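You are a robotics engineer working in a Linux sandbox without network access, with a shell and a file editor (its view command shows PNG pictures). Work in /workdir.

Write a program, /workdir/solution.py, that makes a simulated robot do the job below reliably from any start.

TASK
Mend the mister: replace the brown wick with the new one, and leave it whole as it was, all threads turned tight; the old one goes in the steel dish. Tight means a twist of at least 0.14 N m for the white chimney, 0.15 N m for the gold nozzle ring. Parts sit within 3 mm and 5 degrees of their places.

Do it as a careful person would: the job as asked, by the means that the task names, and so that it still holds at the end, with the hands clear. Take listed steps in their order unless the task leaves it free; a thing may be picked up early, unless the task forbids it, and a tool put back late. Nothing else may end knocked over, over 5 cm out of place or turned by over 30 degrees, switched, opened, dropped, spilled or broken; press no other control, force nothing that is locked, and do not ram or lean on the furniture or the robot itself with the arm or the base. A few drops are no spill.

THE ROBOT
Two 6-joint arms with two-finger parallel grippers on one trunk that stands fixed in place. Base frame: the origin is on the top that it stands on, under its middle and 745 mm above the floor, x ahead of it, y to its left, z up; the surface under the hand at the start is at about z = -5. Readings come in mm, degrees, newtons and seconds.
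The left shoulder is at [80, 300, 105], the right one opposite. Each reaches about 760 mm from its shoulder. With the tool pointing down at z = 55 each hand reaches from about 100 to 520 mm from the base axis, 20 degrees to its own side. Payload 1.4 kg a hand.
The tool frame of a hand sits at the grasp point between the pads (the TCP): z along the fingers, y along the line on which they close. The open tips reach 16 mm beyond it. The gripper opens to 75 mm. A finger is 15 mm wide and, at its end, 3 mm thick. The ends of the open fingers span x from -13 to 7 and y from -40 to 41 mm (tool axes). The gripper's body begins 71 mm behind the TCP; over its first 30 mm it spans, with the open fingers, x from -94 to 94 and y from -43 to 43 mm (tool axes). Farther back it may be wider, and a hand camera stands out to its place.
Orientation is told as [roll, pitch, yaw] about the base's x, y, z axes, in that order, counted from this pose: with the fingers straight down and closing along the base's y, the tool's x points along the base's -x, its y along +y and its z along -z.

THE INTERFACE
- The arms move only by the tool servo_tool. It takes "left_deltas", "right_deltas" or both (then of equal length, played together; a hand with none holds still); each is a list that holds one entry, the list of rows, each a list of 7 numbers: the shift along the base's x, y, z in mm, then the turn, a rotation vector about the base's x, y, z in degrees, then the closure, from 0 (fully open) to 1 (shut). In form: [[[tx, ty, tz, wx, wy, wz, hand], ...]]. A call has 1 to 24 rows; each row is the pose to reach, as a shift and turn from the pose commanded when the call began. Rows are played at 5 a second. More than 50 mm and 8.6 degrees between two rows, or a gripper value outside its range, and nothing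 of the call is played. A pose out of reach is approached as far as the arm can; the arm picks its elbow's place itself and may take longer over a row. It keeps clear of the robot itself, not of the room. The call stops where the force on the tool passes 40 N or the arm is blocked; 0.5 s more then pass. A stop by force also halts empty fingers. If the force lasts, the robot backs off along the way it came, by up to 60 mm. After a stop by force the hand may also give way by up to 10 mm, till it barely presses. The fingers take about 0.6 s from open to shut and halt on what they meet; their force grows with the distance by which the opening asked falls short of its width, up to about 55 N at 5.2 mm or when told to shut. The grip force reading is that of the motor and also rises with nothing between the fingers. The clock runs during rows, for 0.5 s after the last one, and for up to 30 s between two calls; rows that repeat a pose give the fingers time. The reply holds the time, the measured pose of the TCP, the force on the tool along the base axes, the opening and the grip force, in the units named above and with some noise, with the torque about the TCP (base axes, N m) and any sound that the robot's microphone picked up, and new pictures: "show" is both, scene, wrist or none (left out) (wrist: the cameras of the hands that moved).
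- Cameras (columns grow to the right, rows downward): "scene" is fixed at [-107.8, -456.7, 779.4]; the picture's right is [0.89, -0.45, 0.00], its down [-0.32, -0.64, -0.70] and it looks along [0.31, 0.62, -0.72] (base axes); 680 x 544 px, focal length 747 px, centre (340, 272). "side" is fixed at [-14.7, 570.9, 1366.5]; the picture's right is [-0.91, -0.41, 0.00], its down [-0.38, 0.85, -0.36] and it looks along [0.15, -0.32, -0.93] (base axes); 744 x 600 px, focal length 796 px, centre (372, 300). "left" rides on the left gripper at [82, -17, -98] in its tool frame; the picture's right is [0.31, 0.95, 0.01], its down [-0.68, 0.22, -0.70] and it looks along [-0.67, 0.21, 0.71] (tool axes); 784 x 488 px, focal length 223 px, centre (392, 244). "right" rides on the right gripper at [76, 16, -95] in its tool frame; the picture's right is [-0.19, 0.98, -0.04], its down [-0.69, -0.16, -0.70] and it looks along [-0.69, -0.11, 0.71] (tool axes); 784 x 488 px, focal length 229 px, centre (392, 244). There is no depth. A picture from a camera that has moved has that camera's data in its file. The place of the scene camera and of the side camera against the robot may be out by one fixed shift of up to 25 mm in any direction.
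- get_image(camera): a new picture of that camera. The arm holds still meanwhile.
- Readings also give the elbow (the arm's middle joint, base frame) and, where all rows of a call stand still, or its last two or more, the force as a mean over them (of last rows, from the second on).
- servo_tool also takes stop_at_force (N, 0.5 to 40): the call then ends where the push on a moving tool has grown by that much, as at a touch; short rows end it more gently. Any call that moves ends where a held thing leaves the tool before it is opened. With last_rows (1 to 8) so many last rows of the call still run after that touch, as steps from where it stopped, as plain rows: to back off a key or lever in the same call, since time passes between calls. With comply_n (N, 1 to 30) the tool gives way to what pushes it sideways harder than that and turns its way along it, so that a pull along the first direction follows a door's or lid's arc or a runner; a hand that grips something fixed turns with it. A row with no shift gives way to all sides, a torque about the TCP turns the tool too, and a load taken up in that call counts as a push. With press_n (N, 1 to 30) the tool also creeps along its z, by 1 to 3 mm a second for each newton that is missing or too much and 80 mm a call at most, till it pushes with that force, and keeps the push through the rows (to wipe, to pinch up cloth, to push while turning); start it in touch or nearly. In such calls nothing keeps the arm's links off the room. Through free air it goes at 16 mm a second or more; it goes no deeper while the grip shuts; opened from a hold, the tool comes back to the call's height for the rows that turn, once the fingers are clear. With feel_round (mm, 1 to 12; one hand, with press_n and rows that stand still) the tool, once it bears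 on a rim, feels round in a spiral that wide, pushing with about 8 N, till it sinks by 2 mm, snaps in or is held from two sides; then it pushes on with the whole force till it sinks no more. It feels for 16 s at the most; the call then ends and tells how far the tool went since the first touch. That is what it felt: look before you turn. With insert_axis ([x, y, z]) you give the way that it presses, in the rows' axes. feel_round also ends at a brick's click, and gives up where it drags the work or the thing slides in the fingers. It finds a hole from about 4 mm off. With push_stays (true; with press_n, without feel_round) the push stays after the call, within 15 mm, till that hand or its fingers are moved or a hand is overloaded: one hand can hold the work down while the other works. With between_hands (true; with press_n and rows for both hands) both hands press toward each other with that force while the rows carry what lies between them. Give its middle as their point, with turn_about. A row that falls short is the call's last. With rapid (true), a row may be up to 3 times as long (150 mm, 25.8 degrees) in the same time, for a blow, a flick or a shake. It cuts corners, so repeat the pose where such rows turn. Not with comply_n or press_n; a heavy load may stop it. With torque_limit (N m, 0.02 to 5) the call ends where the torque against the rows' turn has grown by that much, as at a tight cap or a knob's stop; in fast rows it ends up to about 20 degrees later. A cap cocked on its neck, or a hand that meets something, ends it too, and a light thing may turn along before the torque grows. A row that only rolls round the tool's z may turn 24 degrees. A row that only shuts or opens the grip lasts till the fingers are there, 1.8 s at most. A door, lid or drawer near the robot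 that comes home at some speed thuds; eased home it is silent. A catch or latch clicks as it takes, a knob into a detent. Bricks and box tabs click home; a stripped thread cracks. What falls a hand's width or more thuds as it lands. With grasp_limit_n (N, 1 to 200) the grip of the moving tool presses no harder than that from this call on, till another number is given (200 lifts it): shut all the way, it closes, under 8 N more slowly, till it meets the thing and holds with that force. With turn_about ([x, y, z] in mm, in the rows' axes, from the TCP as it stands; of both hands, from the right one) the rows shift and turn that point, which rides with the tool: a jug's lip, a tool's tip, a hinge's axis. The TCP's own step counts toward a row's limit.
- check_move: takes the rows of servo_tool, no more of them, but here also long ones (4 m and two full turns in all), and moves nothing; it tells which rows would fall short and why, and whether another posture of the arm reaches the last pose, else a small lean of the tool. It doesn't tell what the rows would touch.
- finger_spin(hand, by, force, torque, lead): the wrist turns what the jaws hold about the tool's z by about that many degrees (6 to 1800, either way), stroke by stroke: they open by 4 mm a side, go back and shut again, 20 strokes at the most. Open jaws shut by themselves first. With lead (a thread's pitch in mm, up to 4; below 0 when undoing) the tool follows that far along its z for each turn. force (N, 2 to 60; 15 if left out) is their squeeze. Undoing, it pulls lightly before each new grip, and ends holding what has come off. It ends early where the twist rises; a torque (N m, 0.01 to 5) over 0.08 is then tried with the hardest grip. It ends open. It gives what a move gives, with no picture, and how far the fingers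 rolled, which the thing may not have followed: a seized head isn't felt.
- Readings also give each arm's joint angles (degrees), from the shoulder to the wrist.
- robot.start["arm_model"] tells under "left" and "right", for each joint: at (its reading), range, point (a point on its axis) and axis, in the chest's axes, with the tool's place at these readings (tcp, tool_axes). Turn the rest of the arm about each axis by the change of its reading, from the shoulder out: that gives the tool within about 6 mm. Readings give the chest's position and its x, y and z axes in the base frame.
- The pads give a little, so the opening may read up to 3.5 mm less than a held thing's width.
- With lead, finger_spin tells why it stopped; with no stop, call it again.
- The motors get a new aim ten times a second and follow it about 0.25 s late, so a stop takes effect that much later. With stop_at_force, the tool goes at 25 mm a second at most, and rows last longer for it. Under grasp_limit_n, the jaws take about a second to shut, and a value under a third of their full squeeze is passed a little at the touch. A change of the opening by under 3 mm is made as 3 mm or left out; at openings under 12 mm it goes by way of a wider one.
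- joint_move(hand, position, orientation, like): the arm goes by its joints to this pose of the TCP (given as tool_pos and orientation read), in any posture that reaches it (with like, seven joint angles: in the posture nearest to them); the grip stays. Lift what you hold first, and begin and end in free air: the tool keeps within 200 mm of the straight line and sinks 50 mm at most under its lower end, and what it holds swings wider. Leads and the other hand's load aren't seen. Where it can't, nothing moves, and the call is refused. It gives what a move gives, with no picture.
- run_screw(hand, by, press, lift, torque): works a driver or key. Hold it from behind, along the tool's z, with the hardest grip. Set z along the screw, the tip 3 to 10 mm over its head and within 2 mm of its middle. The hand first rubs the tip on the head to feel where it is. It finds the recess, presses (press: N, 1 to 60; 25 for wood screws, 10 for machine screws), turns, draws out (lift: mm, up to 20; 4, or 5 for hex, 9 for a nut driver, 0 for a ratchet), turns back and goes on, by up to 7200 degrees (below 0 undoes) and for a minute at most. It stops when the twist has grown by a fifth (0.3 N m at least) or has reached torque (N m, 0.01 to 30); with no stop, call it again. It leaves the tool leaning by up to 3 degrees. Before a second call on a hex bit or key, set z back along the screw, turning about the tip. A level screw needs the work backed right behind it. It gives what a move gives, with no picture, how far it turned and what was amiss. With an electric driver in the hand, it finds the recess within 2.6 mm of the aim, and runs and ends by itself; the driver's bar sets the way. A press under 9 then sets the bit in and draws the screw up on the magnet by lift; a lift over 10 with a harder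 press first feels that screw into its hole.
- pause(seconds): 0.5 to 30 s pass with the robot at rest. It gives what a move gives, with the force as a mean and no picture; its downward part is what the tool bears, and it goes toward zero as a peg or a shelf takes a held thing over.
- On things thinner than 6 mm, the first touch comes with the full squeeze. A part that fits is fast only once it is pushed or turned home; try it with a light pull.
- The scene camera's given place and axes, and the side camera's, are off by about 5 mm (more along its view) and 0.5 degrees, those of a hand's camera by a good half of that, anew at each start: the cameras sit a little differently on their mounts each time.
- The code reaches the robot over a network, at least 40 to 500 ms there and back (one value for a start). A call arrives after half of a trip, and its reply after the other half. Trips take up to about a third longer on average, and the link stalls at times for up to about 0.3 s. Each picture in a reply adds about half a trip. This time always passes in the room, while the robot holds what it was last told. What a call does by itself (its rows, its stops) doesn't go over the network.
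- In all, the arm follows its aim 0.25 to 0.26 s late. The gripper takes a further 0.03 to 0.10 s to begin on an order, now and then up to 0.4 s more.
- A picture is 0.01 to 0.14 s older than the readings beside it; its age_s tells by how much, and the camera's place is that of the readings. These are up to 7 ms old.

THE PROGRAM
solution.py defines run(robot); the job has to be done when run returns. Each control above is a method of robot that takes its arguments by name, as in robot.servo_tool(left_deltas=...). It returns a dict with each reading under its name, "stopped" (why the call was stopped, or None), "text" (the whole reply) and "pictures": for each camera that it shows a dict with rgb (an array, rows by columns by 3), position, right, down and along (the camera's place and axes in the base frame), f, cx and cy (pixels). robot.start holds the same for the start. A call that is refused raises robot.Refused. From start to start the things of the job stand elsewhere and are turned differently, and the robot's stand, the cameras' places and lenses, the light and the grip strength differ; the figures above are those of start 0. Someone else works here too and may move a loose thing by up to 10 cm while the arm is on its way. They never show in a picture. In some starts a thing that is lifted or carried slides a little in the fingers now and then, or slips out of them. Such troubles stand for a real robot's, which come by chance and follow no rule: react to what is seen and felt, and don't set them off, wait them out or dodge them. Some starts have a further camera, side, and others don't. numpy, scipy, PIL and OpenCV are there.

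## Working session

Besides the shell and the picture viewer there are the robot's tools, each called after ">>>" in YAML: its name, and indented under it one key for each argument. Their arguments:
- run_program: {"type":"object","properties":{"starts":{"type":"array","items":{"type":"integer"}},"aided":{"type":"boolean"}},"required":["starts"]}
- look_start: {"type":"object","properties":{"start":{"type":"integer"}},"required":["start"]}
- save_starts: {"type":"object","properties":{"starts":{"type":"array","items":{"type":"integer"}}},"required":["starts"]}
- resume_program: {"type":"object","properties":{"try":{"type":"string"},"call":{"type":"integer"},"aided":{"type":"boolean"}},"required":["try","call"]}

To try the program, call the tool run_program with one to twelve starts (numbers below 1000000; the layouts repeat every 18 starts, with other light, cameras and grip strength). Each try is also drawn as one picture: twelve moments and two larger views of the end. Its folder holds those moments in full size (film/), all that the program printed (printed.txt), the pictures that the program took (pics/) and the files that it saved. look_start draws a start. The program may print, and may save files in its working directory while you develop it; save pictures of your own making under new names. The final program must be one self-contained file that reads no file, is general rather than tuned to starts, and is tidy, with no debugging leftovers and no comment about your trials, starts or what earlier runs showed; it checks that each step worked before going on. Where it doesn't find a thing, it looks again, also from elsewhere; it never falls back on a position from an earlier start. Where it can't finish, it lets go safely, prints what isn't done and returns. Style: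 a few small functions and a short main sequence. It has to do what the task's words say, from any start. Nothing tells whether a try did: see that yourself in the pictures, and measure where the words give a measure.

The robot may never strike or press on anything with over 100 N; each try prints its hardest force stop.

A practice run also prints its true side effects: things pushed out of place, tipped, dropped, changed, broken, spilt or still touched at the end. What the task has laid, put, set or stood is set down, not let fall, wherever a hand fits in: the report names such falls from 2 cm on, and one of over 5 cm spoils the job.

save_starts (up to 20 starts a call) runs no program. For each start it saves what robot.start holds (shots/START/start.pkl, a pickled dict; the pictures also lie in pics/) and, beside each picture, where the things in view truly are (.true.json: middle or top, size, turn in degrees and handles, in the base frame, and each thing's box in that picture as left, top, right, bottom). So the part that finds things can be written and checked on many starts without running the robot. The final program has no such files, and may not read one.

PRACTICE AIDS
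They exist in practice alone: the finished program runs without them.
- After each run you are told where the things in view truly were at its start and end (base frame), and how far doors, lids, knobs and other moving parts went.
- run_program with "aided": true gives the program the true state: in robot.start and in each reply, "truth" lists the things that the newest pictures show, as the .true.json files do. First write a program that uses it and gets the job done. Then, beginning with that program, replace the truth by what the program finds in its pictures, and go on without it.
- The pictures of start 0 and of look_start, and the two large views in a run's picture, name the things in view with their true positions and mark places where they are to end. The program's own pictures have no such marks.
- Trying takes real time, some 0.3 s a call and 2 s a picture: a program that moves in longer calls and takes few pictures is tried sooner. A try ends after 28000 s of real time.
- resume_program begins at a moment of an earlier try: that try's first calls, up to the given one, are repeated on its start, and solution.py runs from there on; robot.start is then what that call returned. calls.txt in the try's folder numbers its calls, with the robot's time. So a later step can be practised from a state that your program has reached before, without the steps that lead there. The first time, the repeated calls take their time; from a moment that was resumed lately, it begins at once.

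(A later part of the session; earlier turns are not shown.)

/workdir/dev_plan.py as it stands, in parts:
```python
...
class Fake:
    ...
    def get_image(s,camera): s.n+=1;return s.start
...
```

View /workdir/m1.png

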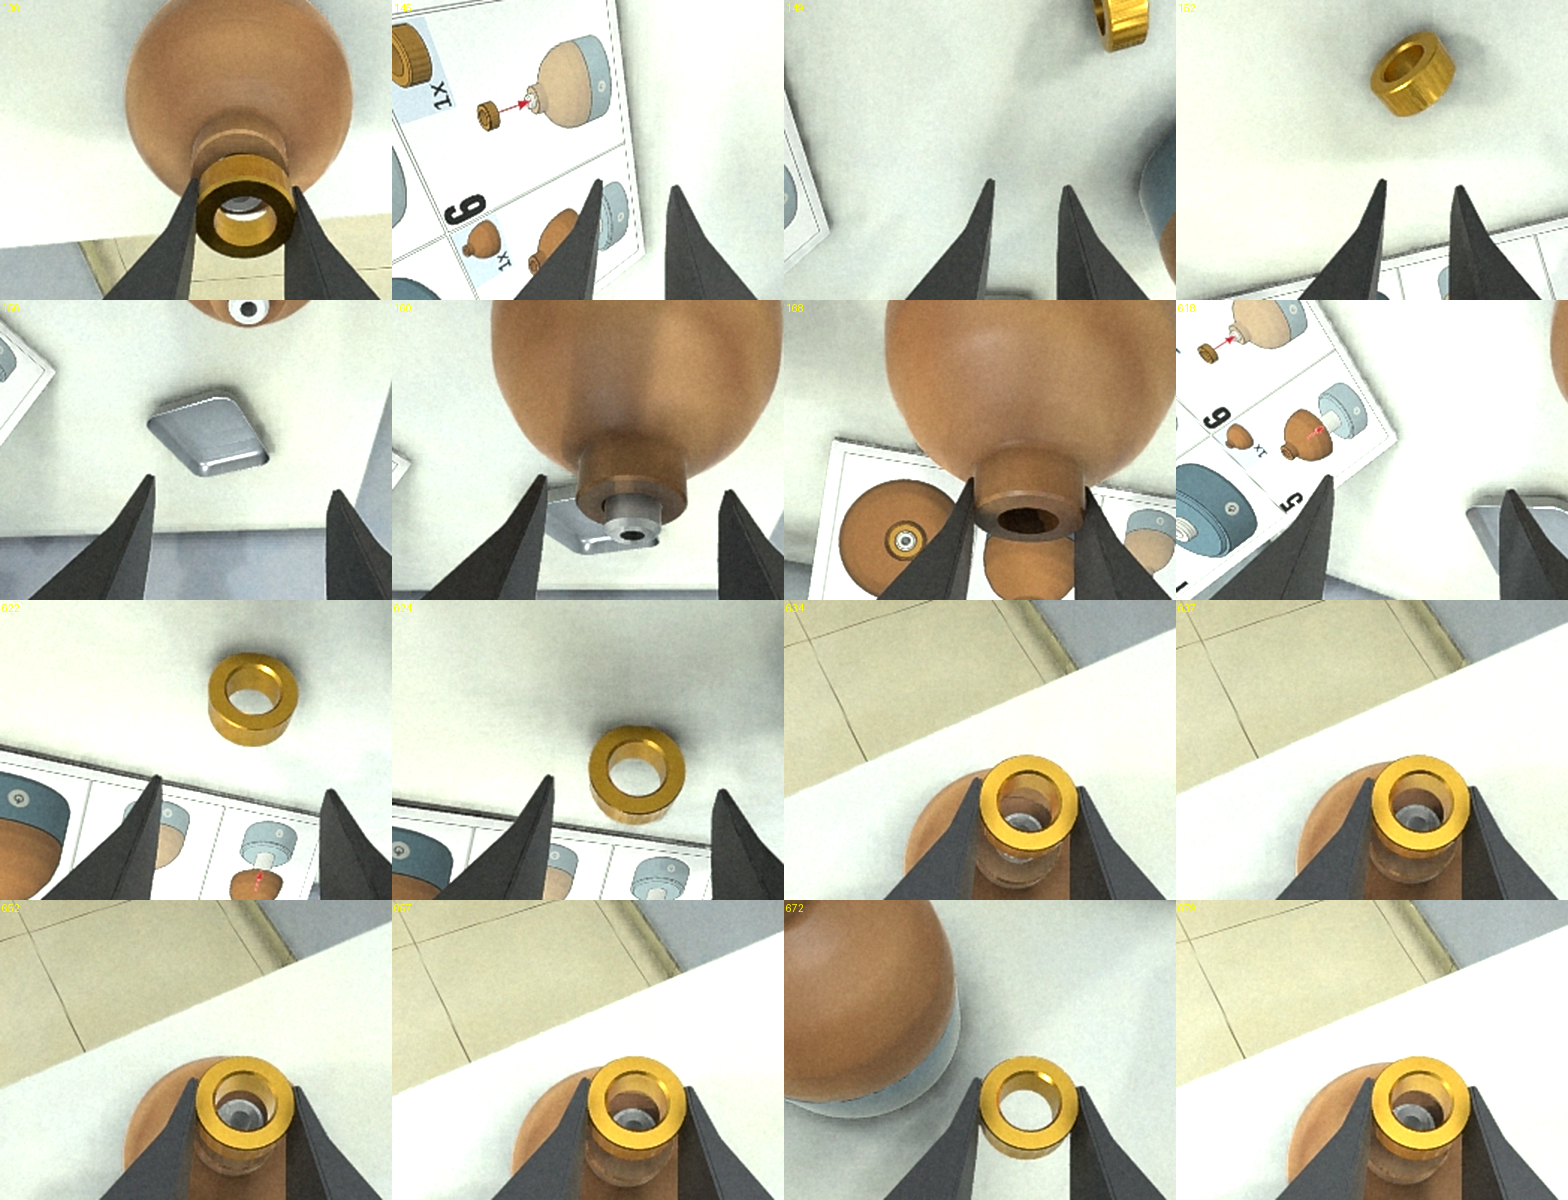

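```bash
cd /workdir; cat replay.py; cat exp/dbg.py; cat exp/drop.py; cat build.py; cat sm.sh dv.py
```

```text
"""Replay a debug run's replies through sol.py up to call N (or the first differing call); returns the frames there."""
import sys,pickle,glob,inspect
import sol
from sol import *
np.set_printoptions(precision=1,suppress=True,linewidth=200)
class Halt(BaseException): pass
class Replay:
    Refused=KeyError
    def __init__(s,run,stop):
        s.LOG=pickle.load(open(glob.glob(f'/workdir/runs/{run}')[0]+'/log.pkl','rb'))[0];s.i=0;s.stop=stop;s.start=s.get(0)
    def get(s,i):
        r=dict(s.LOG[i][2]);r['pictures']={k:dict(c,rgb=cv2.imdecode(c['png'],1)) for k,c in r.get('pictures',{}).items()};return r
    def __getattr__(s,n):
        def f(**k):
            s.i+=1;a=s.LOG[s.i] if s.i<len(s.LOG) else (None,{});d=[x for x in k if 'deltas' in x]
            same=a[0]==n and all(x in a[1] and np.shape(k[x])==np.shape(a[1][x]) and np.abs(np.array(k[x])-a[1][x]).max()<0.5 for x in d)
            if s.i>s.stop or not same:
                print('halt at',s.i,'same',same);s.call=k;s.frames={f.function:dict(f.frame.f_locals) for f in inspect.stack()};raise Halt()
            return s.get(s.i)
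        return f
def replay(run,stop=1e9):
    r=Replay(run,stop);sol.RANDOM.bit_generator.state=np.random.default_rng(0).bit_generator.state
    try: sol.run(r)
    except Halt: pass
    return r
import pickle, time, traceback, os, zlib
np.set_printoptions(precision=1, suppress=True, linewidth=200)
LOG = []; TRUE = {}; OUT = []; STATE = {}
def say(*a): OUT.append('%4d %5.0f ' % (len(LOG) - 1, STATE.get('clock', 0)) + ' '.join(str(x) for x in a))
class Logged:
    def __init__(s, r): s.r = r; s.start = r.start; s.Refused = r.Refused; s.keep('start', {}, r.start)
    def keep(s, n, k, r):
        LOG.append((n, k, {a: b for a, b in r.items() if a != 'arm_model' or n == 'start'}))
        STATE['clock'] = r.get('clock', STATE.get('clock', 0))
        for t in r.get('truth', []) or []: TRUE[t['name']] = dict(t, i=len(LOG) - 1)
        odd = [l for l in r.get('text', '').split('\n') if l.strip() and not l.startswith(('left_', 'right_', 'chest', 'clock', 'left joints', 'right joints'))]
        if n == 'check_move': return
        if r.get('stopped') or any(w in ' '.join(odd) for w in ('sound', 'heard', 'thud', 'crack', 'click', 'short')): say('      !', r.get('stopped'), '|', ' '.join(odd)[:230] if not r.get('stopped') or 'sound' in ' '.join(odd) else '')
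    def __getattr__(s, n):
        def f(**k):
            r = getattr(s.r, n)(**k); s.keep(n, k, r); return r
        return f
NAMES = {'mister': 'mister tank', 'stand': 'new wick', 'old wick': 'brown wick', 'mist head': 'black mist head', 'chimney': 'white chimney', 'cover': 'wooden cover', 'nozzle ring': 'gold nozzle ring'}
def tr(name):
    t = TRUE.get(NAMES.get(name, name))
    return '' if not t else 'T%s t%s y%s%s' % (np.array(t['centre']), t.get('tilt'), t['yaw'], '' if t['i'] == len(LOG) - 1 else ' old')
def wrap(name, after=None, before=None, owner=None):
    g = globals(); f = getattr(owner, name) if owner else g[name]
    def w(*a, **k):
        if before: say(name, before(*a, **k))
        r = f(*a, **k)
        if after: say('  ', name, after(r, *a, **k))
        return r
    setattr(owner, name, w) if owner else g.__setitem__(name, w)
FITS = []
_locate = locate
def locate(view, guess, *a, **k):
    r = _locate(view, guess, *a, **k); STATE['share'] = r[0]; STATE.setdefault('shares', []).append(round(float(r[0]), 2))
    FITS.append((view.i, view.eye, view.axes, view.hidden.copy() if not FITS or FITS[-1][0] != view.i else None, guess, a, k, r)); return r
_vi = View.__init__
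def vi(s, p): _vi(s, p); s.i = len(LOG) - 1
View.__init__ = vi
def ft(h): return 'F%s Tz%.2f w%.1f' % (h.read('ft_force'), h.read('ft_torque')[2], h.width)
def mid(b, name): return replace(b, shapes=b.shapes[:1] if name == 'mister' else b.shapes[-1:]).middle
def tip(h): return h.p + h.turn @ TIP
wrap('fit_thing', lambda r, v, h, n, radius=0, **k: '%s r%d %.2f moved %s at %s %s' % (n, radius, STATE['share'], r if r is None else round(r, 1), mid(h.room.things[n], n), tr(n)))
wrap('fit_held', lambda r, h, v: '%s %s tool %s ax %s world %s %s' % (h.held.shapes[0].name, STATE['shares'][-2:], h.held.middle, np.degrees(h.held.axis[:2]), h.load.middle, tr(h.held.shapes[0].name)))
wrap('fit_offsets', lambda r, h, looks, *a: '%d %.2f off %s at %s s %.3f misfit %.1f %s s %.3f' % (len(looks), STATE['share'], r[0], mid(r[1], 'mister'), r[1].scale, r[2], tr('mister'), TRUE.get('mister tank', {'size': [0]})['size'][0] / 105))
wrap('find_leaflet', lambda r, *a: '%.2f %s %d %s' % (r[0], r[1], r[2], tr('mister leaflet')))
_fd = find_dish
def find_dish(*a): r = _fd(*a); STATE['dish'] = r; return r
wrap('allows', lambda r, h, p: 'spin ' if r else '%s %s' % (r, p[-1].round()), owner=Hand)
wrap('aim', None, lambda h, d: '%.1f' % d)
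wrap('shut', lambda r, h, s: ft(h) if s == 4 else 'spin ', owner=Hand)
wrap('fit_dish', lambda r, v, h, p: '%s at %s: %.2f %s %s %s %s' % (r, p, STATE['dish'][0], STATE['dish'][1].centre, STATE['dish'][1].yaw, np.array(STATE['dish'][1].size), tr('steel dish')))
wrap('meet_stand', None, lambda h, p: p)
wrap('meet_mister', None, lambda h, v, p: p)
def freeze(x):
    if isinstance(x, Shape): return ('@S', x.name)
    if isinstance(x, (Body, Dish, Area, Room, Arm, Hand)): return ('@O', type(x).__name__, {k: freeze(v) for k, v in vars(x).items() if k not in ('robot', 'other', 'reply') and not (k == 'room')})
    if isinstance(x, (list, tuple)): return type(x)(freeze(y) for y in x)
    if isinstance(x, dict): return {a: freeze(b) for a, b in x.items()}
    return x
def thaw(x):
    if isinstance(x, tuple) and x and isinstance(x[0], str) and x[0] == '@S': return {s.name: s for s in STACK + (STAND, WICK)}[x[1]]
    if isinstance(x, tuple) and x and isinstance(x[0], str) and x[0] == '@O':
        o = object.__new__(globals()[x[1]]); o.__dict__.update(thaw(x[2])); return o
    if isinstance(x, (list, tuple)): return type(x)(thaw(y) for y in x)
    if isinstance(x, dict): return {a: thaw(b) for a, b in x.items()}
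    return x
SNAPS = {}
def snap(step):
    def f(h, s=None):
        SNAPS[len(LOG) - 1] = (step, s and s.name, freeze([h.room, h, h.other]), LOG[-1][2] if 'clock' in LOG[-1][2] and 'left_width' in LOG[-1][2] else h.reply)
        return (s.name if s else '') + ' =========='
    return f
for n in ('take_off', 'discard', 'put_back'): wrap(n, None, snap(n))
wrap('sits', lambda r, v, t, *sl: '%s %s %s off %s lean %.1f' % (t.shapes[-1].name, r, STATE['shares'][-2:], FITS[-1][7][1].middle - FITS[-1][4].middle, angle(FITS[-1][7][1].axis, UP)))
wrap('pull_off', lambda r, h, n: '%s %s' % (r, '%.2f dz %.1f' % (STATE['share'], FITS[-1][7][1].origin[2] - FITS[-1][4].origin[2] + 4) if n == 'mister' and GRIPS[h.held.shapes[0]].press else ''))
wrap('find_dropped', None, lambda h: 'SLIP %s at %s' % (h.held.shapes[0].name, h.load.middle))
def pose(b): return '%s t%.0f w%.0f' % (b.middle.round(), angle(b.axis, UP), bearing(b.axis))
wrap('loose_fits', lambda r, v, room, s, p, n: 'n%d at %s %s | %s' % (n, p.round(), '; '.join('%.2f %s' % (a, pose(b)) for a, b in sorted(r, key=lambda f: -f[0])[:2]), tr(s.name)) if r or n > 3 else 'spin ')
wrap('meet_part', lambda r, h, s, p: '%s %s %s' % (r, pose(h.room.things[s.name]) if r else '', tr(s.name)))
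wrap('screw_down', lambda r, h: r)
wrap('set_down', None, lambda h: '')
wrap('find_again', None, lambda h, n: n)
wrap('call_in', None, lambda h: h.side)
wrap('lay_handy', None, lambda h: '')
wrap('wick_in_dish', lambda r, h: '%s %s %s' % (r, [(round(float(a), 2), round(float(h.room.dish.beyond(b)))) for a, b in STATE['warm'] if h.room.dish.beyond(b) < 10], tr('brown wick')))
_ws = warm_spots
def warm_spots(*a): STATE['warm'] = _ws(*a); return STATE['warm']
wrap('give_up', None, lambda h: 'FAILED ' + traceback.format_exc()[-700:])
wrap('reach_for', lambda r, h, n, *a: 'q %s tilt %.0f gap %.0f' % (h.q.round(), angle(r.axis, -UP), h.clearance(h.q[None], [n], True)[0]))
wrap('clasp', lambda r, h, n, held: '%s %s miss %s' % (r, ft(h), h.in_tool(h.room.things[n]).at(GRIPS[held.shapes[0]].tips) - TIP))
wrap('spin', lambda r, h, by, *a, **k: '%d %s %s tip %s' % (by, k.get('press_n', ''), ft(h), tip(h)) if k else '')
_lower = lower
def lower(h, p, turn, *b):
    steps = []; play = h.play
    def pl(*a, **k):
        r = play(*a, **k); steps.append('%.1f(%.1f)%+.0f' % (h.p[2] - p[2], length((h.p - p)[:2]), h.read('ft_force')[2])); return r
    h.play = pl
    try: return _lower(h, p, turn, *b)
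    finally: del h.play; say('   lower', ' '.join(steps))
_fl, _hr, SEARCHES = find_loose, hide_robot, []
def find_loose(h, shape, place):
    r = h.room; STATE['search'] = d = dict(i=len(LOG) - 1, shape=shape.name, place=place, things={k: ('B', [s.name for s in b.shapes], b.origin, b.axis, b.scale) for k, b in r.things.items()}, table=r.table, leaflet=r.leaflet, dish=vars(r.dish), top=r.top.extent, air=r.air.extent, views=[], side=h.side, offset=h.offset)
    try: _fl(h, shape, place)
    finally: del STATE['search']; d['truth'] = TRUE.get(NAMES.get(shape.name, shape.name)); pickle.dump(d, open('search_%03d.pkl' % d['i'], 'wb'))
def hide_robot(v, h, *a):
    _hr(v, h, *a)
    if 'search' in STATE:
        c = dict(LOG[-1][2]['pictures'][h.side]); c['png'] = cv2.imencode('.png', np.asarray(c.pop('rgb'), np.uint8))[1]
        STATE['search']['views'].append((len(LOG) - 1, c, v.eye, v.axes, cv2.imencode('.png', v.hidden)[1]))
    return v
_run = run
def run(robot):
    t0 = time.process_time()
    try: _run(Logged(robot)); say('END')
    except Exception: say('EXC', traceback.format_exc()[-900:])
    finally:
        open('dbg.txt', 'w').write('\n'.join(l for l in OUT if not l.endswith('spin ')) + '\n')
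        for i, (n, k, r) in enumerate(LOG):
            for c in r.get('pictures', {}).values(): c['png'] = cv2.imencode('.png', np.asarray(c.pop('rgb'), np.uint8))[1]
        def plain(x):
            if isinstance(x, Body): return ('B', [s.name for s in x.shapes], x.origin, x.axis, x.scale)
            if isinstance(x, (list, tuple)): return [plain(y) for y in x]
            if isinstance(x, dict): return {a: plain(b) for a, b in x.items()}
            if isinstance(x, np.ndarray) and x.dtype == np.uint8: return cv2.imencode('.png', x)[1]
            return x
        pickle.dump((LOG, plain(FITS)), open('log.pkl', 'wb')); pickle.dump({k: v[:3] for k, v in SNAPS.items()}, open('snaps.pkl', 'wb'))
        print([l.split('SLIP')[1][:12] for l in OUT if 'SLIP' in l], OUT[-1][-200:], 'cpu %.0f' % (time.process_time() - t0), 'pics', sum(n == 'get_image' for n, _, _ in LOG))
wrap('survey', lambda r, h: '%s %s' % (r, ' '.join('%s %s %s' % (n, h.room.things[n].middle, tr(n)) for n in ('cover', 'chimney') if n in h.room.things)))
# forced slips within the first seconds of a lift
import random as _random
_play = Hand.play
DROPS = {'left': None, 'n': 0}
_pull = pull_off
def pull_off(h, name):
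    if 'rng' not in DROPS: DROPS['rng'] = _random.Random(int(abs(h.camera).sum() * 1000) + SEED)
    R = DROPS['rng']; s = h.room.things[name].shapes[-1]; DROPS.setdefault(s.name, 0)
    DROPS['left'] = R.randrange(9, ROWS) if R.random() < CHANCE.get(s, REST) and DROPS[s.name] < (3 if s is COVER else 1) else None
    return _pull(h, name)
def play(h, path, **k):
    if h.held and DROPS['left'] is not None and not k:
        n = DROPS['left']; DROPS['left'] -= len(path)
        if DROPS['left'] < 0:
            DROPS['left'] = None; servo = h.robot.servo_tool; name = h.held.shapes[0].name; DROPS[name] += 1
            if n > 20: _play(h, path[:n - 10]); path = path[n - 10:]; n = 10
            def slack(**k):
                for row in k[h.side + '_deltas'][0][n:]: row[6] = float(1 - (h.width + 5) / 75)
                return servo(**k)
            h.robot.servo_tool = slack
            try: _play(h, path[:n + 1])
            finally: del h.robot.servo_tool
            say('FORCED', name, n, len(path)); raise Slipped()
    return _play(h, path, **k)
Hand.play = play
SEED = 2; CHANCE = {CHIMNEY: 0.75, COVER: 0.0}; REST = 0.0; ROWS = 42
import glob,sys
src=''.join(open(f).read() for f in sorted(glob.glob('/workdir/src/*.py'))).rstrip()+'\n'
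open('/workdir/sol.py','w').write(src)
if len(sys.argv)>1:
    extra=''.join('\n\n'+open(f).read() for f in sys.argv[1:] if f!='final')
    open('/workdir/solution.py','w').write(src+extra)
#!/bin/bash
# short summary of mishaps in runs
for d in runs/$1*; do echo "== $d"; grep -h "SLIP\|meet_part\|lay_handy\|clasp False\|screw_down False\|call_in\|Failed\|NoWay\|Error\|END\|sits.*False" $d/dbg.txt | cut -c1-${2:-150} | sed 's/  */ /g' | head -${3:-30}; done
"""Load a debug run: LOG, FITS; helpers to rebuild views and draw fits."""
from viz import *
from sol import *
import sys
SH={s.name:s for s in STACK+(STAND,WICK)};SH['wick']=WICK
def unplain(x):
    if isinstance(x,(list,tuple)) and len(x)==5 and isinstance(x[0],str) and x[0]=='B': return Body(tuple(SH[n] for n in x[1]),*x[2:])
    if isinstance(x,(list,tuple)): return [unplain(y) for y in x]
    if isinstance(x,dict): return {a:unplain(b) for a,b in x.items()}
    return x
class Run:
    def __init__(s,run):
        import glob
        s.dir=run if '/' in run else glob.glob(f'/workdir/runs/{run}*')[0];s.LOG,F=pickle.load(open(s.dir+'/log.pkl','rb'));s.FITS=unplain(F)
    def pic(s,i,cam=None):
        P=s.LOG[i][2]['pictures'];c=dict(P[cam] if cam else list(P.values())[0]);c['rgb']=cv2.imdecode(c['png'],1);return c
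    def view(s,i):
        F=[f for f in s.FITS if f[0]==i];v=View(s.pic(i))
        if F: v.eye,v.axes=F[0][1],F[0][2];v.hidden=cv2.imdecode(F[0][3],0)
        return v
    def truth(s,i): return {t['name']:t for t in s.LOG[i][2].get('truth',[])}
    def last(s,i,name): return next(t for j in [*range(i,len(s.LOG)),*range(i,-1,-1)] for t in s.LOG[j][2].get('truth',[]) if t['name']==name)
    def drawn(s,i,size=150,gain=1.5,last=2):
        c=s.pic(i);F=[f for f in s.FITS if f[0]==i]
        if not F: return Image.fromarray(c['rgb']).resize((2*size,int(2*size*.62)))
        v=s.view(i);B={tuple(x.name for x in f[7][1].shapes):f[7][1] for f in F};B=list(B.values())
        uv=np.vstack([v.project(v.outline(b,[o for o in B if o is not b],5)[0]) for b in B]);uv=uv[v.read(v.hidden,uv)[1]]
        if len(uv)<3: return Image.fromarray(c['rgb']).resize((2*size,int(2*size*.62)))
        c0=(uv.min(0)+uv.max(0))/2;R=max(np.ptp(uv,axis=0).max()/2+8,45);return crop(c,(*(c0-R),*(c0+R)),size/R,[uv],gain)
if __name__=='__main__':
    r=Run(sys.argv[1]);full='f' in sys.argv[2:];I=[int(a) for a in sys.argv[2:] if a!='f']
    montage([Image.fromarray(np.clip(r.pic(i)['rgb']*1.4,0,255).astype(np.uint8)) if full else r.drawn(i) for i in I],'m1.png',min(len(I),2 if full else 5),0.75 if full and len(I)>1 else 1,I)
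```

```bash
cd /workdir && cat src/b_shapes.py src/e_hand.py
```

```text
# ---------------------------------------------------------------- shapes

@dataclass(frozen=True)
class Shape:
    """A turned part at scale 1: (radius, height) along its outside, then inward over its top.

    Heights are those in the assembled mister, so assembled parts share one origin.
    """
    name: str
    profile: tuple
    rims: tuple  # the corners of the profile that show as lines
    tint: tuple = (0, 0)  # its brightness and warmth against the table's, as logarithms
    rests: tuple = (0,)  # the leans at which it can rest on the bare table

    @property
    def foot(self):
        return self.profile[0][1]

    @property
    def top(self):
        return self.profile[-1][1]

    @property
    def radius(self):
        return max(r for r, _ in self.profile)

    def radius_at(self, height):
        return np.interp(height, *np.transpose(self.profile)[::-1])

    @cached_property
    def drums(self):
        """Radii and top heights of a few cylinders that fill the shape."""
        return np.array(self.profile[:-4:1 + len(self.profile) // 9] + self.profile[-4:]).T

    @cached_property
    def samples(self):
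        """Points (radius, height, angle) round the rims, and (radius, height, slope) up the flanks."""
        corners = np.array(self.profile, float)
        rims = [grid([r], [z], np.arange(0.5, n) * 2 * np.pi / n)
                for r, z in corners[list(self.rims)] for n in [int(5 * r) + 12]]
        flanks = []
        for a, b in zip(corners, corners[1:]):
            n = int(b[1] - a[1]) + 1
            if b[1] > a[1] and (n > 2 or len(corners) > 20):
                along = a + (b - a) * np.arange(0.5, n)[:, None] / n
                flanks.append(np.c_[along, np.full(n, (b[0] - a[0]) / (b[1] - a[1]))])
        return np.vstack(rims), np.vstack(flanks)


def smooth(*corners):
    r, z = np.transpose(corners)
    fine = np.linspace(z[0], z[-1], 240)
    return tuple(zip(PchipInterpolator(z, r)(fine), fine))


TANK = Shape("tank", ((49, 0), (52.5, 3.4), (52.5, 44), (46.2, 44), (46.2, 48.6),
                      (13.8, 48.6), (13.8, 60.5), (7, 60.5)), (1, 2, 3, 4, 5, 6, 7))
WICK = Shape("new wick", ((3.75, 11.3), (4.75, 12.5), (4.75, 75.8), (3.75, 77)), (0, 3), (0, 0), (0, 90))
OLD_WICK = replace(WICK, name="old wick", tint=(-0.45, 0.55))
HEAD = Shape("mist head", ((12.4, 60.7), (12.4, 82.2), (11, 83.6), (8.4, 83.6)), (0, 1, 3), (-0.95, 0), (0, 90, 180))
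CHIMNEY = Shape("chimney", ((18.9, 48.8), (18.9, 84.4), (8.5, 90.3), (8.5, 124.5), (6.3, 126.4), (3.6, 126.4)),
                (0, 1, 2, 3, 5), (0, 0), (0, 90, 105))
DOME = smooth((52.3, 43.8), (51.8, 56), (50.1, 66), (45.7, 76), (39.4, 85), (30, 93), (21.5, 99.5), (16.3, 102.8))
COVER = Shape("cover", DOME + ((16.3, 116.8), (9, 116.8)), (0, -3, -2, -1), (-0.35, 0.55))
RING = Shape("nozzle ring", ((14.4, 116.8), (14.4, 130), (9, 130)), (0, 1, 2), (-0.5, 0.7), (0, 90))
STACK = (TANK, OLD_WICK, HEAD, CHIMNEY, COVER, RING)
STAND = Shape("stand", ((85, 3), (85, 11.3), (45, 11.3), (45, 34)), ())  # the room that it takes up round its wick

# Outline of an open finger in the tool frame, y counted from its pad.
FINGER = np.array([[-31.8, -0.15, -20], [-5.7, -0.15, 14.9], [6.2, -0.15, 14.4], [6.2, 2.3, 14.4],
                   [6.8, 6.7, -13], [6.8, 16.5, -36]])


@dataclass
class Body:
    """One or more coaxial shapes at a pose."""
    shapes: tuple
    origin: np.ndarray
    axis: np.ndarray
    scale: float

    def at(self, height):
        return self.origin + self.axis * self.scale * height

    @property
    def middle(self):
        return self.at((self.shapes[0].foot + self.shapes[-1].top) / 2)

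    @property
    def foot(self):
        return self.at(self.shapes[0].foot)

    @property
    def top(self):
        return self.at(max(shape.top for shape in self.shapes))

    @property
    def stands(self):
        return self.axis[2] > 0.5

    @property
    def lowest(self):
        r, z = np.transpose(self.shapes[0].profile)
        return self.origin[2] + self.scale * min(z * self.axis[2] - r * length(self.axis[:2]))

    @property
    def part(self):
        """The topmost shape alone."""
        return replace(self, shapes=self.shapes[-1:])

    @property
    def rest(self):
        return replace(self, shapes=self.shapes[:-1])

    def plus(self, shape):
        return replace(self, shapes=self.shapes + (shape,))

    def shifted(self, shift, by=(0, 0, 0)):
        """The same body shifted, and turned about its middle."""
        return self.moved(rot(by), self.middle + shift - rot(by) @ self.middle)

    def placed(self, height, point, axis=None):
        """The same body with the given height of its axis at the given point."""
        axis = self.axis if axis is None else axis
        return replace(self, origin=point - axis * self.scale * height, axis=axis)

    def pointed(self, axis):
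        return replace(self, origin=self.middle - axis * length(self.middle - self.origin), axis=axis)

    def moved(self, turn, shift):
        return replace(self, origin=turn @ self.origin + shift, axis=turn @ self.axis)

    def local(self, points):
        """Radius and height of points, at scale 1."""
        d = (points - self.origin) / self.scale
        z = d @ self.axis
        return np.sqrt(np.maximum((d * d).sum(-1) - z * z, 0)), z

    def holds(self, points, margin=-0.3):
        r, z = self.local(points)
        inside = np.zeros(z.shape, bool)
        for shape in self.shapes:
            rs, zs = np.array(shape.profile).T
            inside |= r < np.interp(z, zs + 1e-4 * np.arange(len(zs)), rs, left=-99, right=-99) + margin
        return inside

    def balls(self):
        """Balls (x, y, z, radius) that about fill the body."""
        balls = []
        for shape in self.shapes:
            r = min(shape.radius, (shape.top - shape.foot) / 2, 18.8)
            ring = [heading(a) * (shape.radius - r) for a in range(0, 360, 45)] if shape.radius > r + 2 else [0 * UP]
            for z in np.linspace(shape.foot + r, shape.top - r, 2 + int((shape.top - shape.foot) / 30)):
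                balls += [[*(self.at(z) + self.scale * swing(UP, self.axis) @ out), self.scale * r] for out in ring]
        return np.array(balls)

    def outline(self, eye):
        """Points on the rims and flanks as seen from eye, with their tangents."""
        (far,), (high,) = self.local(eye[None])
        u = unit(eye - self.at(high) + 1e-6)
        v = np.cross(self.axis, u)
        rows = []
        for rims, flanks in (shape.samples for shape in self.shapes if shape.rims):
            r, z, slope = flanks.T
            cos = (r + slope * (high - z)) / max(far, 1e-6)
            rows += [rims] + [np.c_[r, z, side * np.arccos(np.clip(cos, -1, 1))][np.abs(cos) < 1] for side in (1, -1)]
        r, z, t = np.vstack(rows).T[:, :, None]
        points = self.origin + self.scale * (r * (np.cos(t) * u + np.sin(t) * v) + z * self.axis)
        bare = ~self.holds(points + unit(eye - points), -1)
        return points[bare], (np.cos(t) * v - np.sin(t) * u)[bare]


# ---------------------------------------------------------------- moving a hand

class Hand:
    """One arm with its gripper and camera. Poses are readings corrected by the joint offsets."""
    FRICTION = np.array([0.03, 0.1, 0.1, 0.5, 0.3, 0.5])  # degrees by which each joint trails

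    def __init__(self, robot, side, room):
        self.robot, self.side, self.room = robot, side, room
        self.arm = Arm(robot.start, side)
        self.other = None  # the other hand
        self.home = None  # joint angles of the raised rest pose, once the arm has been there
        self.offset, self.slack = np.zeros(6), np.zeros(6)
        self.closure = 0.0
        self.balked = 0  # how often in a row it found no way to a part; it then works at closer quarters
        self.held, self.held_width = None, 0.0  # the body in the fingers, in the tool frame
        self.note(robot.start)
        view = View(robot.start["pictures"][side])
        self.camera = (view.eye - self.p) @ self.turn + mount_error(view, self.p, self.turn, self.width)
        self.camera_axes = view.axes @ self.turn
        balls = self.balls(self.q[None])[0]
        room.air.add(balls[:, :3], balls[:, 3] + 10)
        room.add_base(self.arm.base)

    def read(self, name):
        return np.array(self.reply[f"{self.side}_{name}"], float)

    def note(self, reply):
        self.reply = reply
        self.width = self.read("width")
        turn = Rotation.from_euler("xyz", self.read("orientation"), degrees=True).as_matrix() @ DOWN
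        seed = self.read("joint angles")[self.arm.used]
        self.motors = self.arm.solve(self.read("tool_pos") + self.arm.shift, turn, self.arm.range + [-5, 5], seed)[0][0]
        self.correct(self.offset)

    def correct(self, offset):
        self.offset, self.q = offset, self.motors + offset
        self.p, self.turn = self.pose(self.q)
        self.limits = self.arm.range + [2, -2] + offset[:, None]

    def pose(self, q):
        (p,), (turn,), _, _ = self.arm.chain(q[None])
        return p, turn

    def in_tool(self, body):
        return body.moved(self.turn.T, -self.p @ self.turn)

    @property
    def load(self):
        """The held body in the base frame."""
        return self.held.moved(self.turn, self.p)

    def view(self, picture=None):
        view = View(picture or self.robot.get_image(camera=self.side)["pictures"][self.side])
        view.motors = self.motors
        self.place_camera(view)
        hide_hand(view, self.p, self.turn, self.width)
        return view

    def place_camera(self, view):
        p, turn = self.pose(view.motors + self.offset)
        view.eye, view.axes = p + turn @ self.camera, self.camera_axes @ turn.T

    def deltas(self, rows):
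        return {f"{self.side}_deltas": [[[*map(float, row), float(self.closure)] for row in rows]]}

    def servo(self, rows, **options):
        self.note(self.robot.servo_tool(**self.deltas(rows), **options))
        stopped = self.reply["stopped"]
        if self.held and (self.width < self.held_width - 4 or "left the tool" in str(stopped)):
            raise Slipped()
        return stopped

    def ease(self, free=0.0):
        """Take back the push with which the hand bears down."""
        for _ in range(2):
            push = self.read("ft_force")[2] - free
            if push > 5:
                self.play([self.nudged(push / 4.5 * UP)])

    def open(self, width):
        self.held = None
        self.ease()
        self.closure = np.clip(1 - width / 75, 0, 1)
        self.servo(np.zeros((1, 6)))

    def shut(self, squeeze):
        self.closure = 1
        for _ in range(3):
            if not self.servo(np.zeros((2, 6)), grasp_limit_n=squeeze):
                break

    def play(self, path, **options):
        """Run through joint poses, the command leading each joint by its friction. Returns why it stopped."""
        aims, last = [self.motors + self.slack], self.q
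        for q in path:
            self.slack, last = np.clip(self.slack + 8 * (q - last), -self.FRICTION, self.FRICTION), q
            aims.append(q - self.offset + self.slack)
        if np.abs(np.diff(aims, axis=0)).max() > 35:
            raise Failed(f"the {self.side} arm would have to swing round")
        steps = self.arm.strides(np.array(aims), 42, 8.2)
        rows = [row for a, b, n in zip(aims, aims[1:], steps) for row in np.linspace(a, b, 2 + int(n))[1:]]
        p, turn = self.arm.chain(np.array(aims[:1] + rows + aims[-1:]))[:2]
        for i in range(0, len(rows), 24):
            stopped = self.servo(np.c_[p[i + 1:i + 25] - p[i], rotvec(turn[i + 1:i + 25] @ turn[i].T)], **options)
            if stopped:
                self.slack = np.zeros(6)
                return stopped
        self.slack = np.clip(aims[-1] - self.motors, -self.FRICTION, self.FRICTION)

    def move(self, path):
        stopped = self.play(path)
        if stopped:
            raise Bumped(f"the {self.side} arm was stopped: {stopped}")

    def line(self, p, turn, step=15):
        """Joint poses along the straight way to a tool pose."""
        by = rotvec(turn @ self.turn.T)
        t = np.linspace(0, 1, 2 + int(max(length(p - self.p) / step, length(by) / 5)))[1:, None]
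        return self.arm.solve(self.p + t * (p - self.p), rot(t * by) @ self.turn, self.limits, self.q)[0]

    def nudged(self, shift):
        """The joint pose that shifts the tool a little without the wrist, whose joints stick more."""
        _, _, (points,), (axes,) = self.arm.chain(self.q[None])
        slope = np.radians(np.cross(axes[:3], self.p - points[:3]))
        return self.q + np.r_[np.linalg.solve(slope @ slope.T + 0.01 * np.eye(3), slope @ shift), 0, 0, 0]

    def glide(self, p, turn=None, tolerance=0.8, spot=(0, 0, 15)):
        """Go straight to a pose, and take up what the soft joints leave undone at a spot of the tool."""
        turn = self.turn if turn is None else turn
        for _ in range(6):
            path = self.line(p, turn)
            aim, axes = self.pose(path[-1])
            miss = aim + axes @ spot - self.p - self.turn @ spot
            if length(miss) > 5 or length(rotvec(axes @ self.turn.T) * [1, 1, 0.3]) > 1.2:
                self.move(path)
            elif length(miss) > tolerance:
                self.move([self.nudged(miss)])
            else:
                break

    def balls(self, q):
        """Balls round the arm, the gripper and what it holds."""
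        gripper = gripper_balls(self.width, self.camera, self.balked > 0)
        return self.arm.balls(q, np.vstack([gripper, self.held.balls()]) if self.held else gripper)

    def clearance(self, q, skip=(), low=False):
        """The least distance to the room and to the robot itself, for each joint pose.

        With `low`, the fingers and their load may come down to the table.
        """
        room, balls = self.room, self.balls(q)
        centres, radii = balls[..., :3], balls[..., 3]
        others = np.vstack([self.other.balls(self.other.q[None])[0], [*(self.other.arm.base + 40 * UP), 55]])
        gaps = [(room.distance(centres, skip) - radii)[:, 2:], room.air.depth(centres) - radii + 25,
                (centres[..., 2] - radii - room.floor + 100 * (low & (radii < 22)))[:, 6:],
                (cdist(centres.reshape(-1, 3), others[:, :3]) - others[:, 3]).min(1).reshape(radii.shape) - radii]
        for a, b in ((self.arm.base, centres[:, :1]), (centres[:, :1], centres[:, 5:6])):
            gaps.append((rod_distance(centres, a, b) - radii - 30)[:, LINK_BALLS:])
        return np.concatenate(gaps, 1).min(1)

    def between(self, *corners):
        """Joint poses through the corners, close enough together to be rows; closer with a load."""
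        parts = []
        for a, b in zip(corners, corners[1:]):
            rows = self.arm.strides(np.linspace(a, b, 9), 30, 6.5).max()
            parts.append(np.linspace(a, b, 2 + int(rows * (13 if self.held else 8)))[1:])
        return np.vstack(parts)

    def route(self, goal, margin=30):
        """A short joint path to the goal that keeps clear of things and, with a load, does not tip it much."""
        ends = self.clearance(np.array([self.q, goal]))
        best = (np.inf, None)
        for attempt in range(400):
            corners = np.linspace(self.q, goal, 2 + min(attempt, 1) + attempt % 2 * (attempt > 50))
            noise = RANDOM.normal(size=corners[1:-1].shape) * [12, 12, 15, 20, 12, 20] * RANDOM.uniform(0.2, 2.5)
            corners[1:-1] = np.clip(corners[1:-1] + noise, *self.limits.T)
            path = self.between(*corners)
            if len(path) < best[0]:
                gaps, rows = self.clearance(path), np.arange(len(path))
                least = np.minimum(ends[0] - 3 + 2 * rows, ends[1] - 3 + 2 * rows[::-1])
                cost = len(path) + 0.5 * np.maximum(margin - gaps, 0).sum()
                if self.held:
                    p, turn = self.arm.chain(path)[:2]
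                    cost += 20 * length((turn @ self.held.axis)[:, :2]).max() + 3 * (self.room.top.depth(p) < 20).sum()
                if cost < best[0] and np.all(gaps > np.minimum(least, 12)):
                    best = cost, path
            if attempt % 100 == 0 and best[1] is not None and (attempt or gaps.min() > min(*ends - 1, margin)):
                break
        return best[1]

    def allows(self, path):
        """Whether the robot's guard against meeting itself lets the arm through joint poses, with play at the last."""
        p, turn = self.arm.chain(np.vstack([self.q, path, *[path[-1]] * 4]) - self.offset)[:2]
        p[-4:] += 3 * heading(np.arange(0, 360, 90))
        with suppress(self.robot.Refused):
            rows = self.deltas(np.c_[p[1:] - p[0], rotvec(turn[1:] @ turn[0].T)])
            return "would meet" not in self.robot.check_move(**rows)["text"]

    def first_way(self, goals):
        """The index of the first goal with a free way, if possible one that the guard allows, and that way."""
        barred = []
        for i, goal in enumerate(map(np.atleast_2d, goals[:40])):
            path = self.route(goal[0])
            if path is None:
                if i - len(barred) > 3:
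                    break
            elif self.allows(np.vstack([path[::len(path) // 18 + 1], goal])):
                return i, path
            else:
                barred.append((i, path))
        if not barred:
            raise NoWay(f"the {self.side} arm has no free way")
        return barred[0]

    def travel(self, goals):
        """Go to the first of some goals that can be reached, and return its index.

        A goal is a joint pose, which may be followed by the one that the arm is to take next.
        """
        for _ in range(4):
            i, path = self.first_way(goals)
            self.move(path)
            if length(self.p - self.pose(path[-1])[0]) < 30:
                return i
            self.back_off()
        raise NoWay(f"the {self.side} arm does not get through")

    def back_off(self):
        """Go to a roomier pose nearby."""
        q = np.clip(self.q + RANDOM.normal(0, 6, (200, 6)), *self.limits.T)
        self.move(self.first_way(q[np.argsort(-self.clearance(q))])[1])

    def sight(self, q, points, skip):
        """For each joint pose: the share of the points that the camera sees, and the camera's place."""
        p, turn = self.arm.chain(q)[:2]
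        eyes, local = p + turn @ self.camera, (points - p[:, None]) @ turn
        x, y, z = np.moveaxis((local - self.camera) @ self.camera_axes.T, -1, 0)
        seen = (np.abs(x) < 1.45 * z) & (np.abs(y) < 0.92 * z)
        gripper = gripper_balls(self.width, self.camera)[:-2]
        for *centre, radius in [*gripper, *(self.held.balls() if self.held else [])]:
            seen &= rod_distance(np.array(centre), self.camera, local) > radius
        for t in np.linspace(0.1, 0.8, 8):
            seen &= self.room.distance(eyes[:, None] + t * (points - eyes[:, None]), skip) > 0
        return seen.mean(1), eyes

    def look_at(self, target, radius, distance, used, skip=()):
        """A picture of a ball from about that distance, in a posture unlike those in the list `used`."""
        n = 2500
        turn = random_turns(n, 8) @ swing(DOWN @ self.held.axis, UP) @ DOWN if self.held else random_turns(n, 24) @ DOWN
        ray = unit(RANDOM.uniform([-1.1, -0.8, 1], [1.1, 0.1, 1], (n, 3))) @ self.camera_axes
        spot = self.camera + ray * distance * np.exp(RANDOM.exponential(0.4, (n, 1)))
        q = self.arm.solve(target - np.einsum("nij,nj->ni", turn, spot), turn, self.limits)[0]
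        gaps = self.clearance(q)
        q, gaps = q[gaps > 15], gaps[gaps > 15]
        seen, eyes = self.sight(q, target + radius * np.vstack([heading(np.arange(0, 360, 60)), UP / 2, 0 * UP]), skip)
        cost = (6 * (1 - seen) + 2 * np.abs(np.log(length(eyes - target) / distance))
                + (unit(eyes - target)[:, 2] - 0.8) ** 2 / 0.08
                + length(q - self.q) / 150 + np.maximum(45 - gaps, 0) / 30 + np.maximum(-25 - q[:, 1], 0) / 12
                + sum(2.5 * np.exp(-(length(q - old) / 70) ** 2) for old in used))
        self.travel(q[np.argsort(cost)])
        used.append(self.q)
        return self.view()

    def rise(self):
        """Go up to the rest pose, the first time from the start pose."""
        if self.home is None:
            self.move(self.line(np.r_[self.p[:2], max(self.p[2], 170)], self.turn))
            outward = rot(UP * bearing(self.p - self.arm.base)) @ rot([0, -40, 0]) @ DOWN
            self.move(self.line(np.r_[self.p[:2], 325], outward))
            self.home = self.q
        else:
            self.travel([self.home])
```

```bash
cd /workdir && awk '{if($4!="check_move")n++; print n, $0}' runs/046_start199/calls.txt | sed -n 660,730p | awk '{printf "%s/%s %s %s | ", $1,$2,$3,substr($5,1,5)}'; cat > solution.py <<'E'
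import numpy as np
def run(robot):
    s = robot.start
    print({k: v for k, v in s.items() if k.startswith('left')})
    for cam in ('left', 'scene', 'side'):
        r = robot.get_image(camera=cam)
        for t in r.get('truth', []):
            if cam == 'left': print(t)
E
```

```text
601/660 1147.3 servo | 602/661 1148.5 servo | 603/662 1149.6 servo | 604/663 1149.8 get_i | 605/664 1151.9 servo | 606/665 1153.0 servo | 607/666 1154.3 servo | 608/667 1155.4 servo | 609/668 1156.6 servo | 610/669 1157.7 servo | 611/670 1158.9 servo | 612/671 1160.2 servo | 613/672 1161.3 servo | 614/673 1163.0 servo | 614/674 1163.3 check | 615/675 1164.5 servo | 616/676 1164.7 get_i | 617/677 1166.8 servo | 618/678 1168.0 servo | 619/679 1168.2 get_i | 620/680 1170.3 servo | 621/681 1171.5 servo | 622/682 1172.6 servo | 623/683 1173.8 servo | 624/684 1174.9 servo | 625/685 1176.1 servo | 626/686 1177.3 servo | 627/687 1179.0 servo | 627/688 1180.2 check | 628/689 1183.3 servo | 629/690 1183.5 get_i | 629/691 1184.8 check | 630/692 1189.6 servo | 631/693 1189.8 get_i | 632/694 1192.0 servo | 633/695 1193.2 servo | 634/696 1193.4 get_i | 635/697 1195.5 servo | 636/698 1196.7 servo | 637/699 1198.1 servo | 638/700 1199.2 servo | 639/701 1200.4 servo | 640/702 1201.6 servo | 641/703 1202.7 servo | 642/704 1203.9 servo | 643/705 1205.8 servo | 643/706 1211.5 check | 644/707 1217.0 servo | 645/708 1220.8 servo | 646/709 1222.5 servo | 647/710 1223.7 servo | 648/711 1224.9 servo | 649/712 1226.1 servo | 650/713 1227.3 servo | 651/714 1228.4 servo | 652/715 1229.6 servo | 653/716 1230.7 servo | 654/717 1231.9 servo | 655/718 1234.5 servo | 655/719 1235.2 check | 656/720 1238.2 servo | 657/721 1238.4 get_i | 657/722 1251.5 check | 658/723 1253.2 servo | 659/724 1253.4 get_i | 659/725 1256.8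 check | 660/726 1262.2 servo | 661/727 1262.4 get_i | 662/728 1264.9 servo | 663/729 1266.8 servo | 663/730 1267.1 check | 
```

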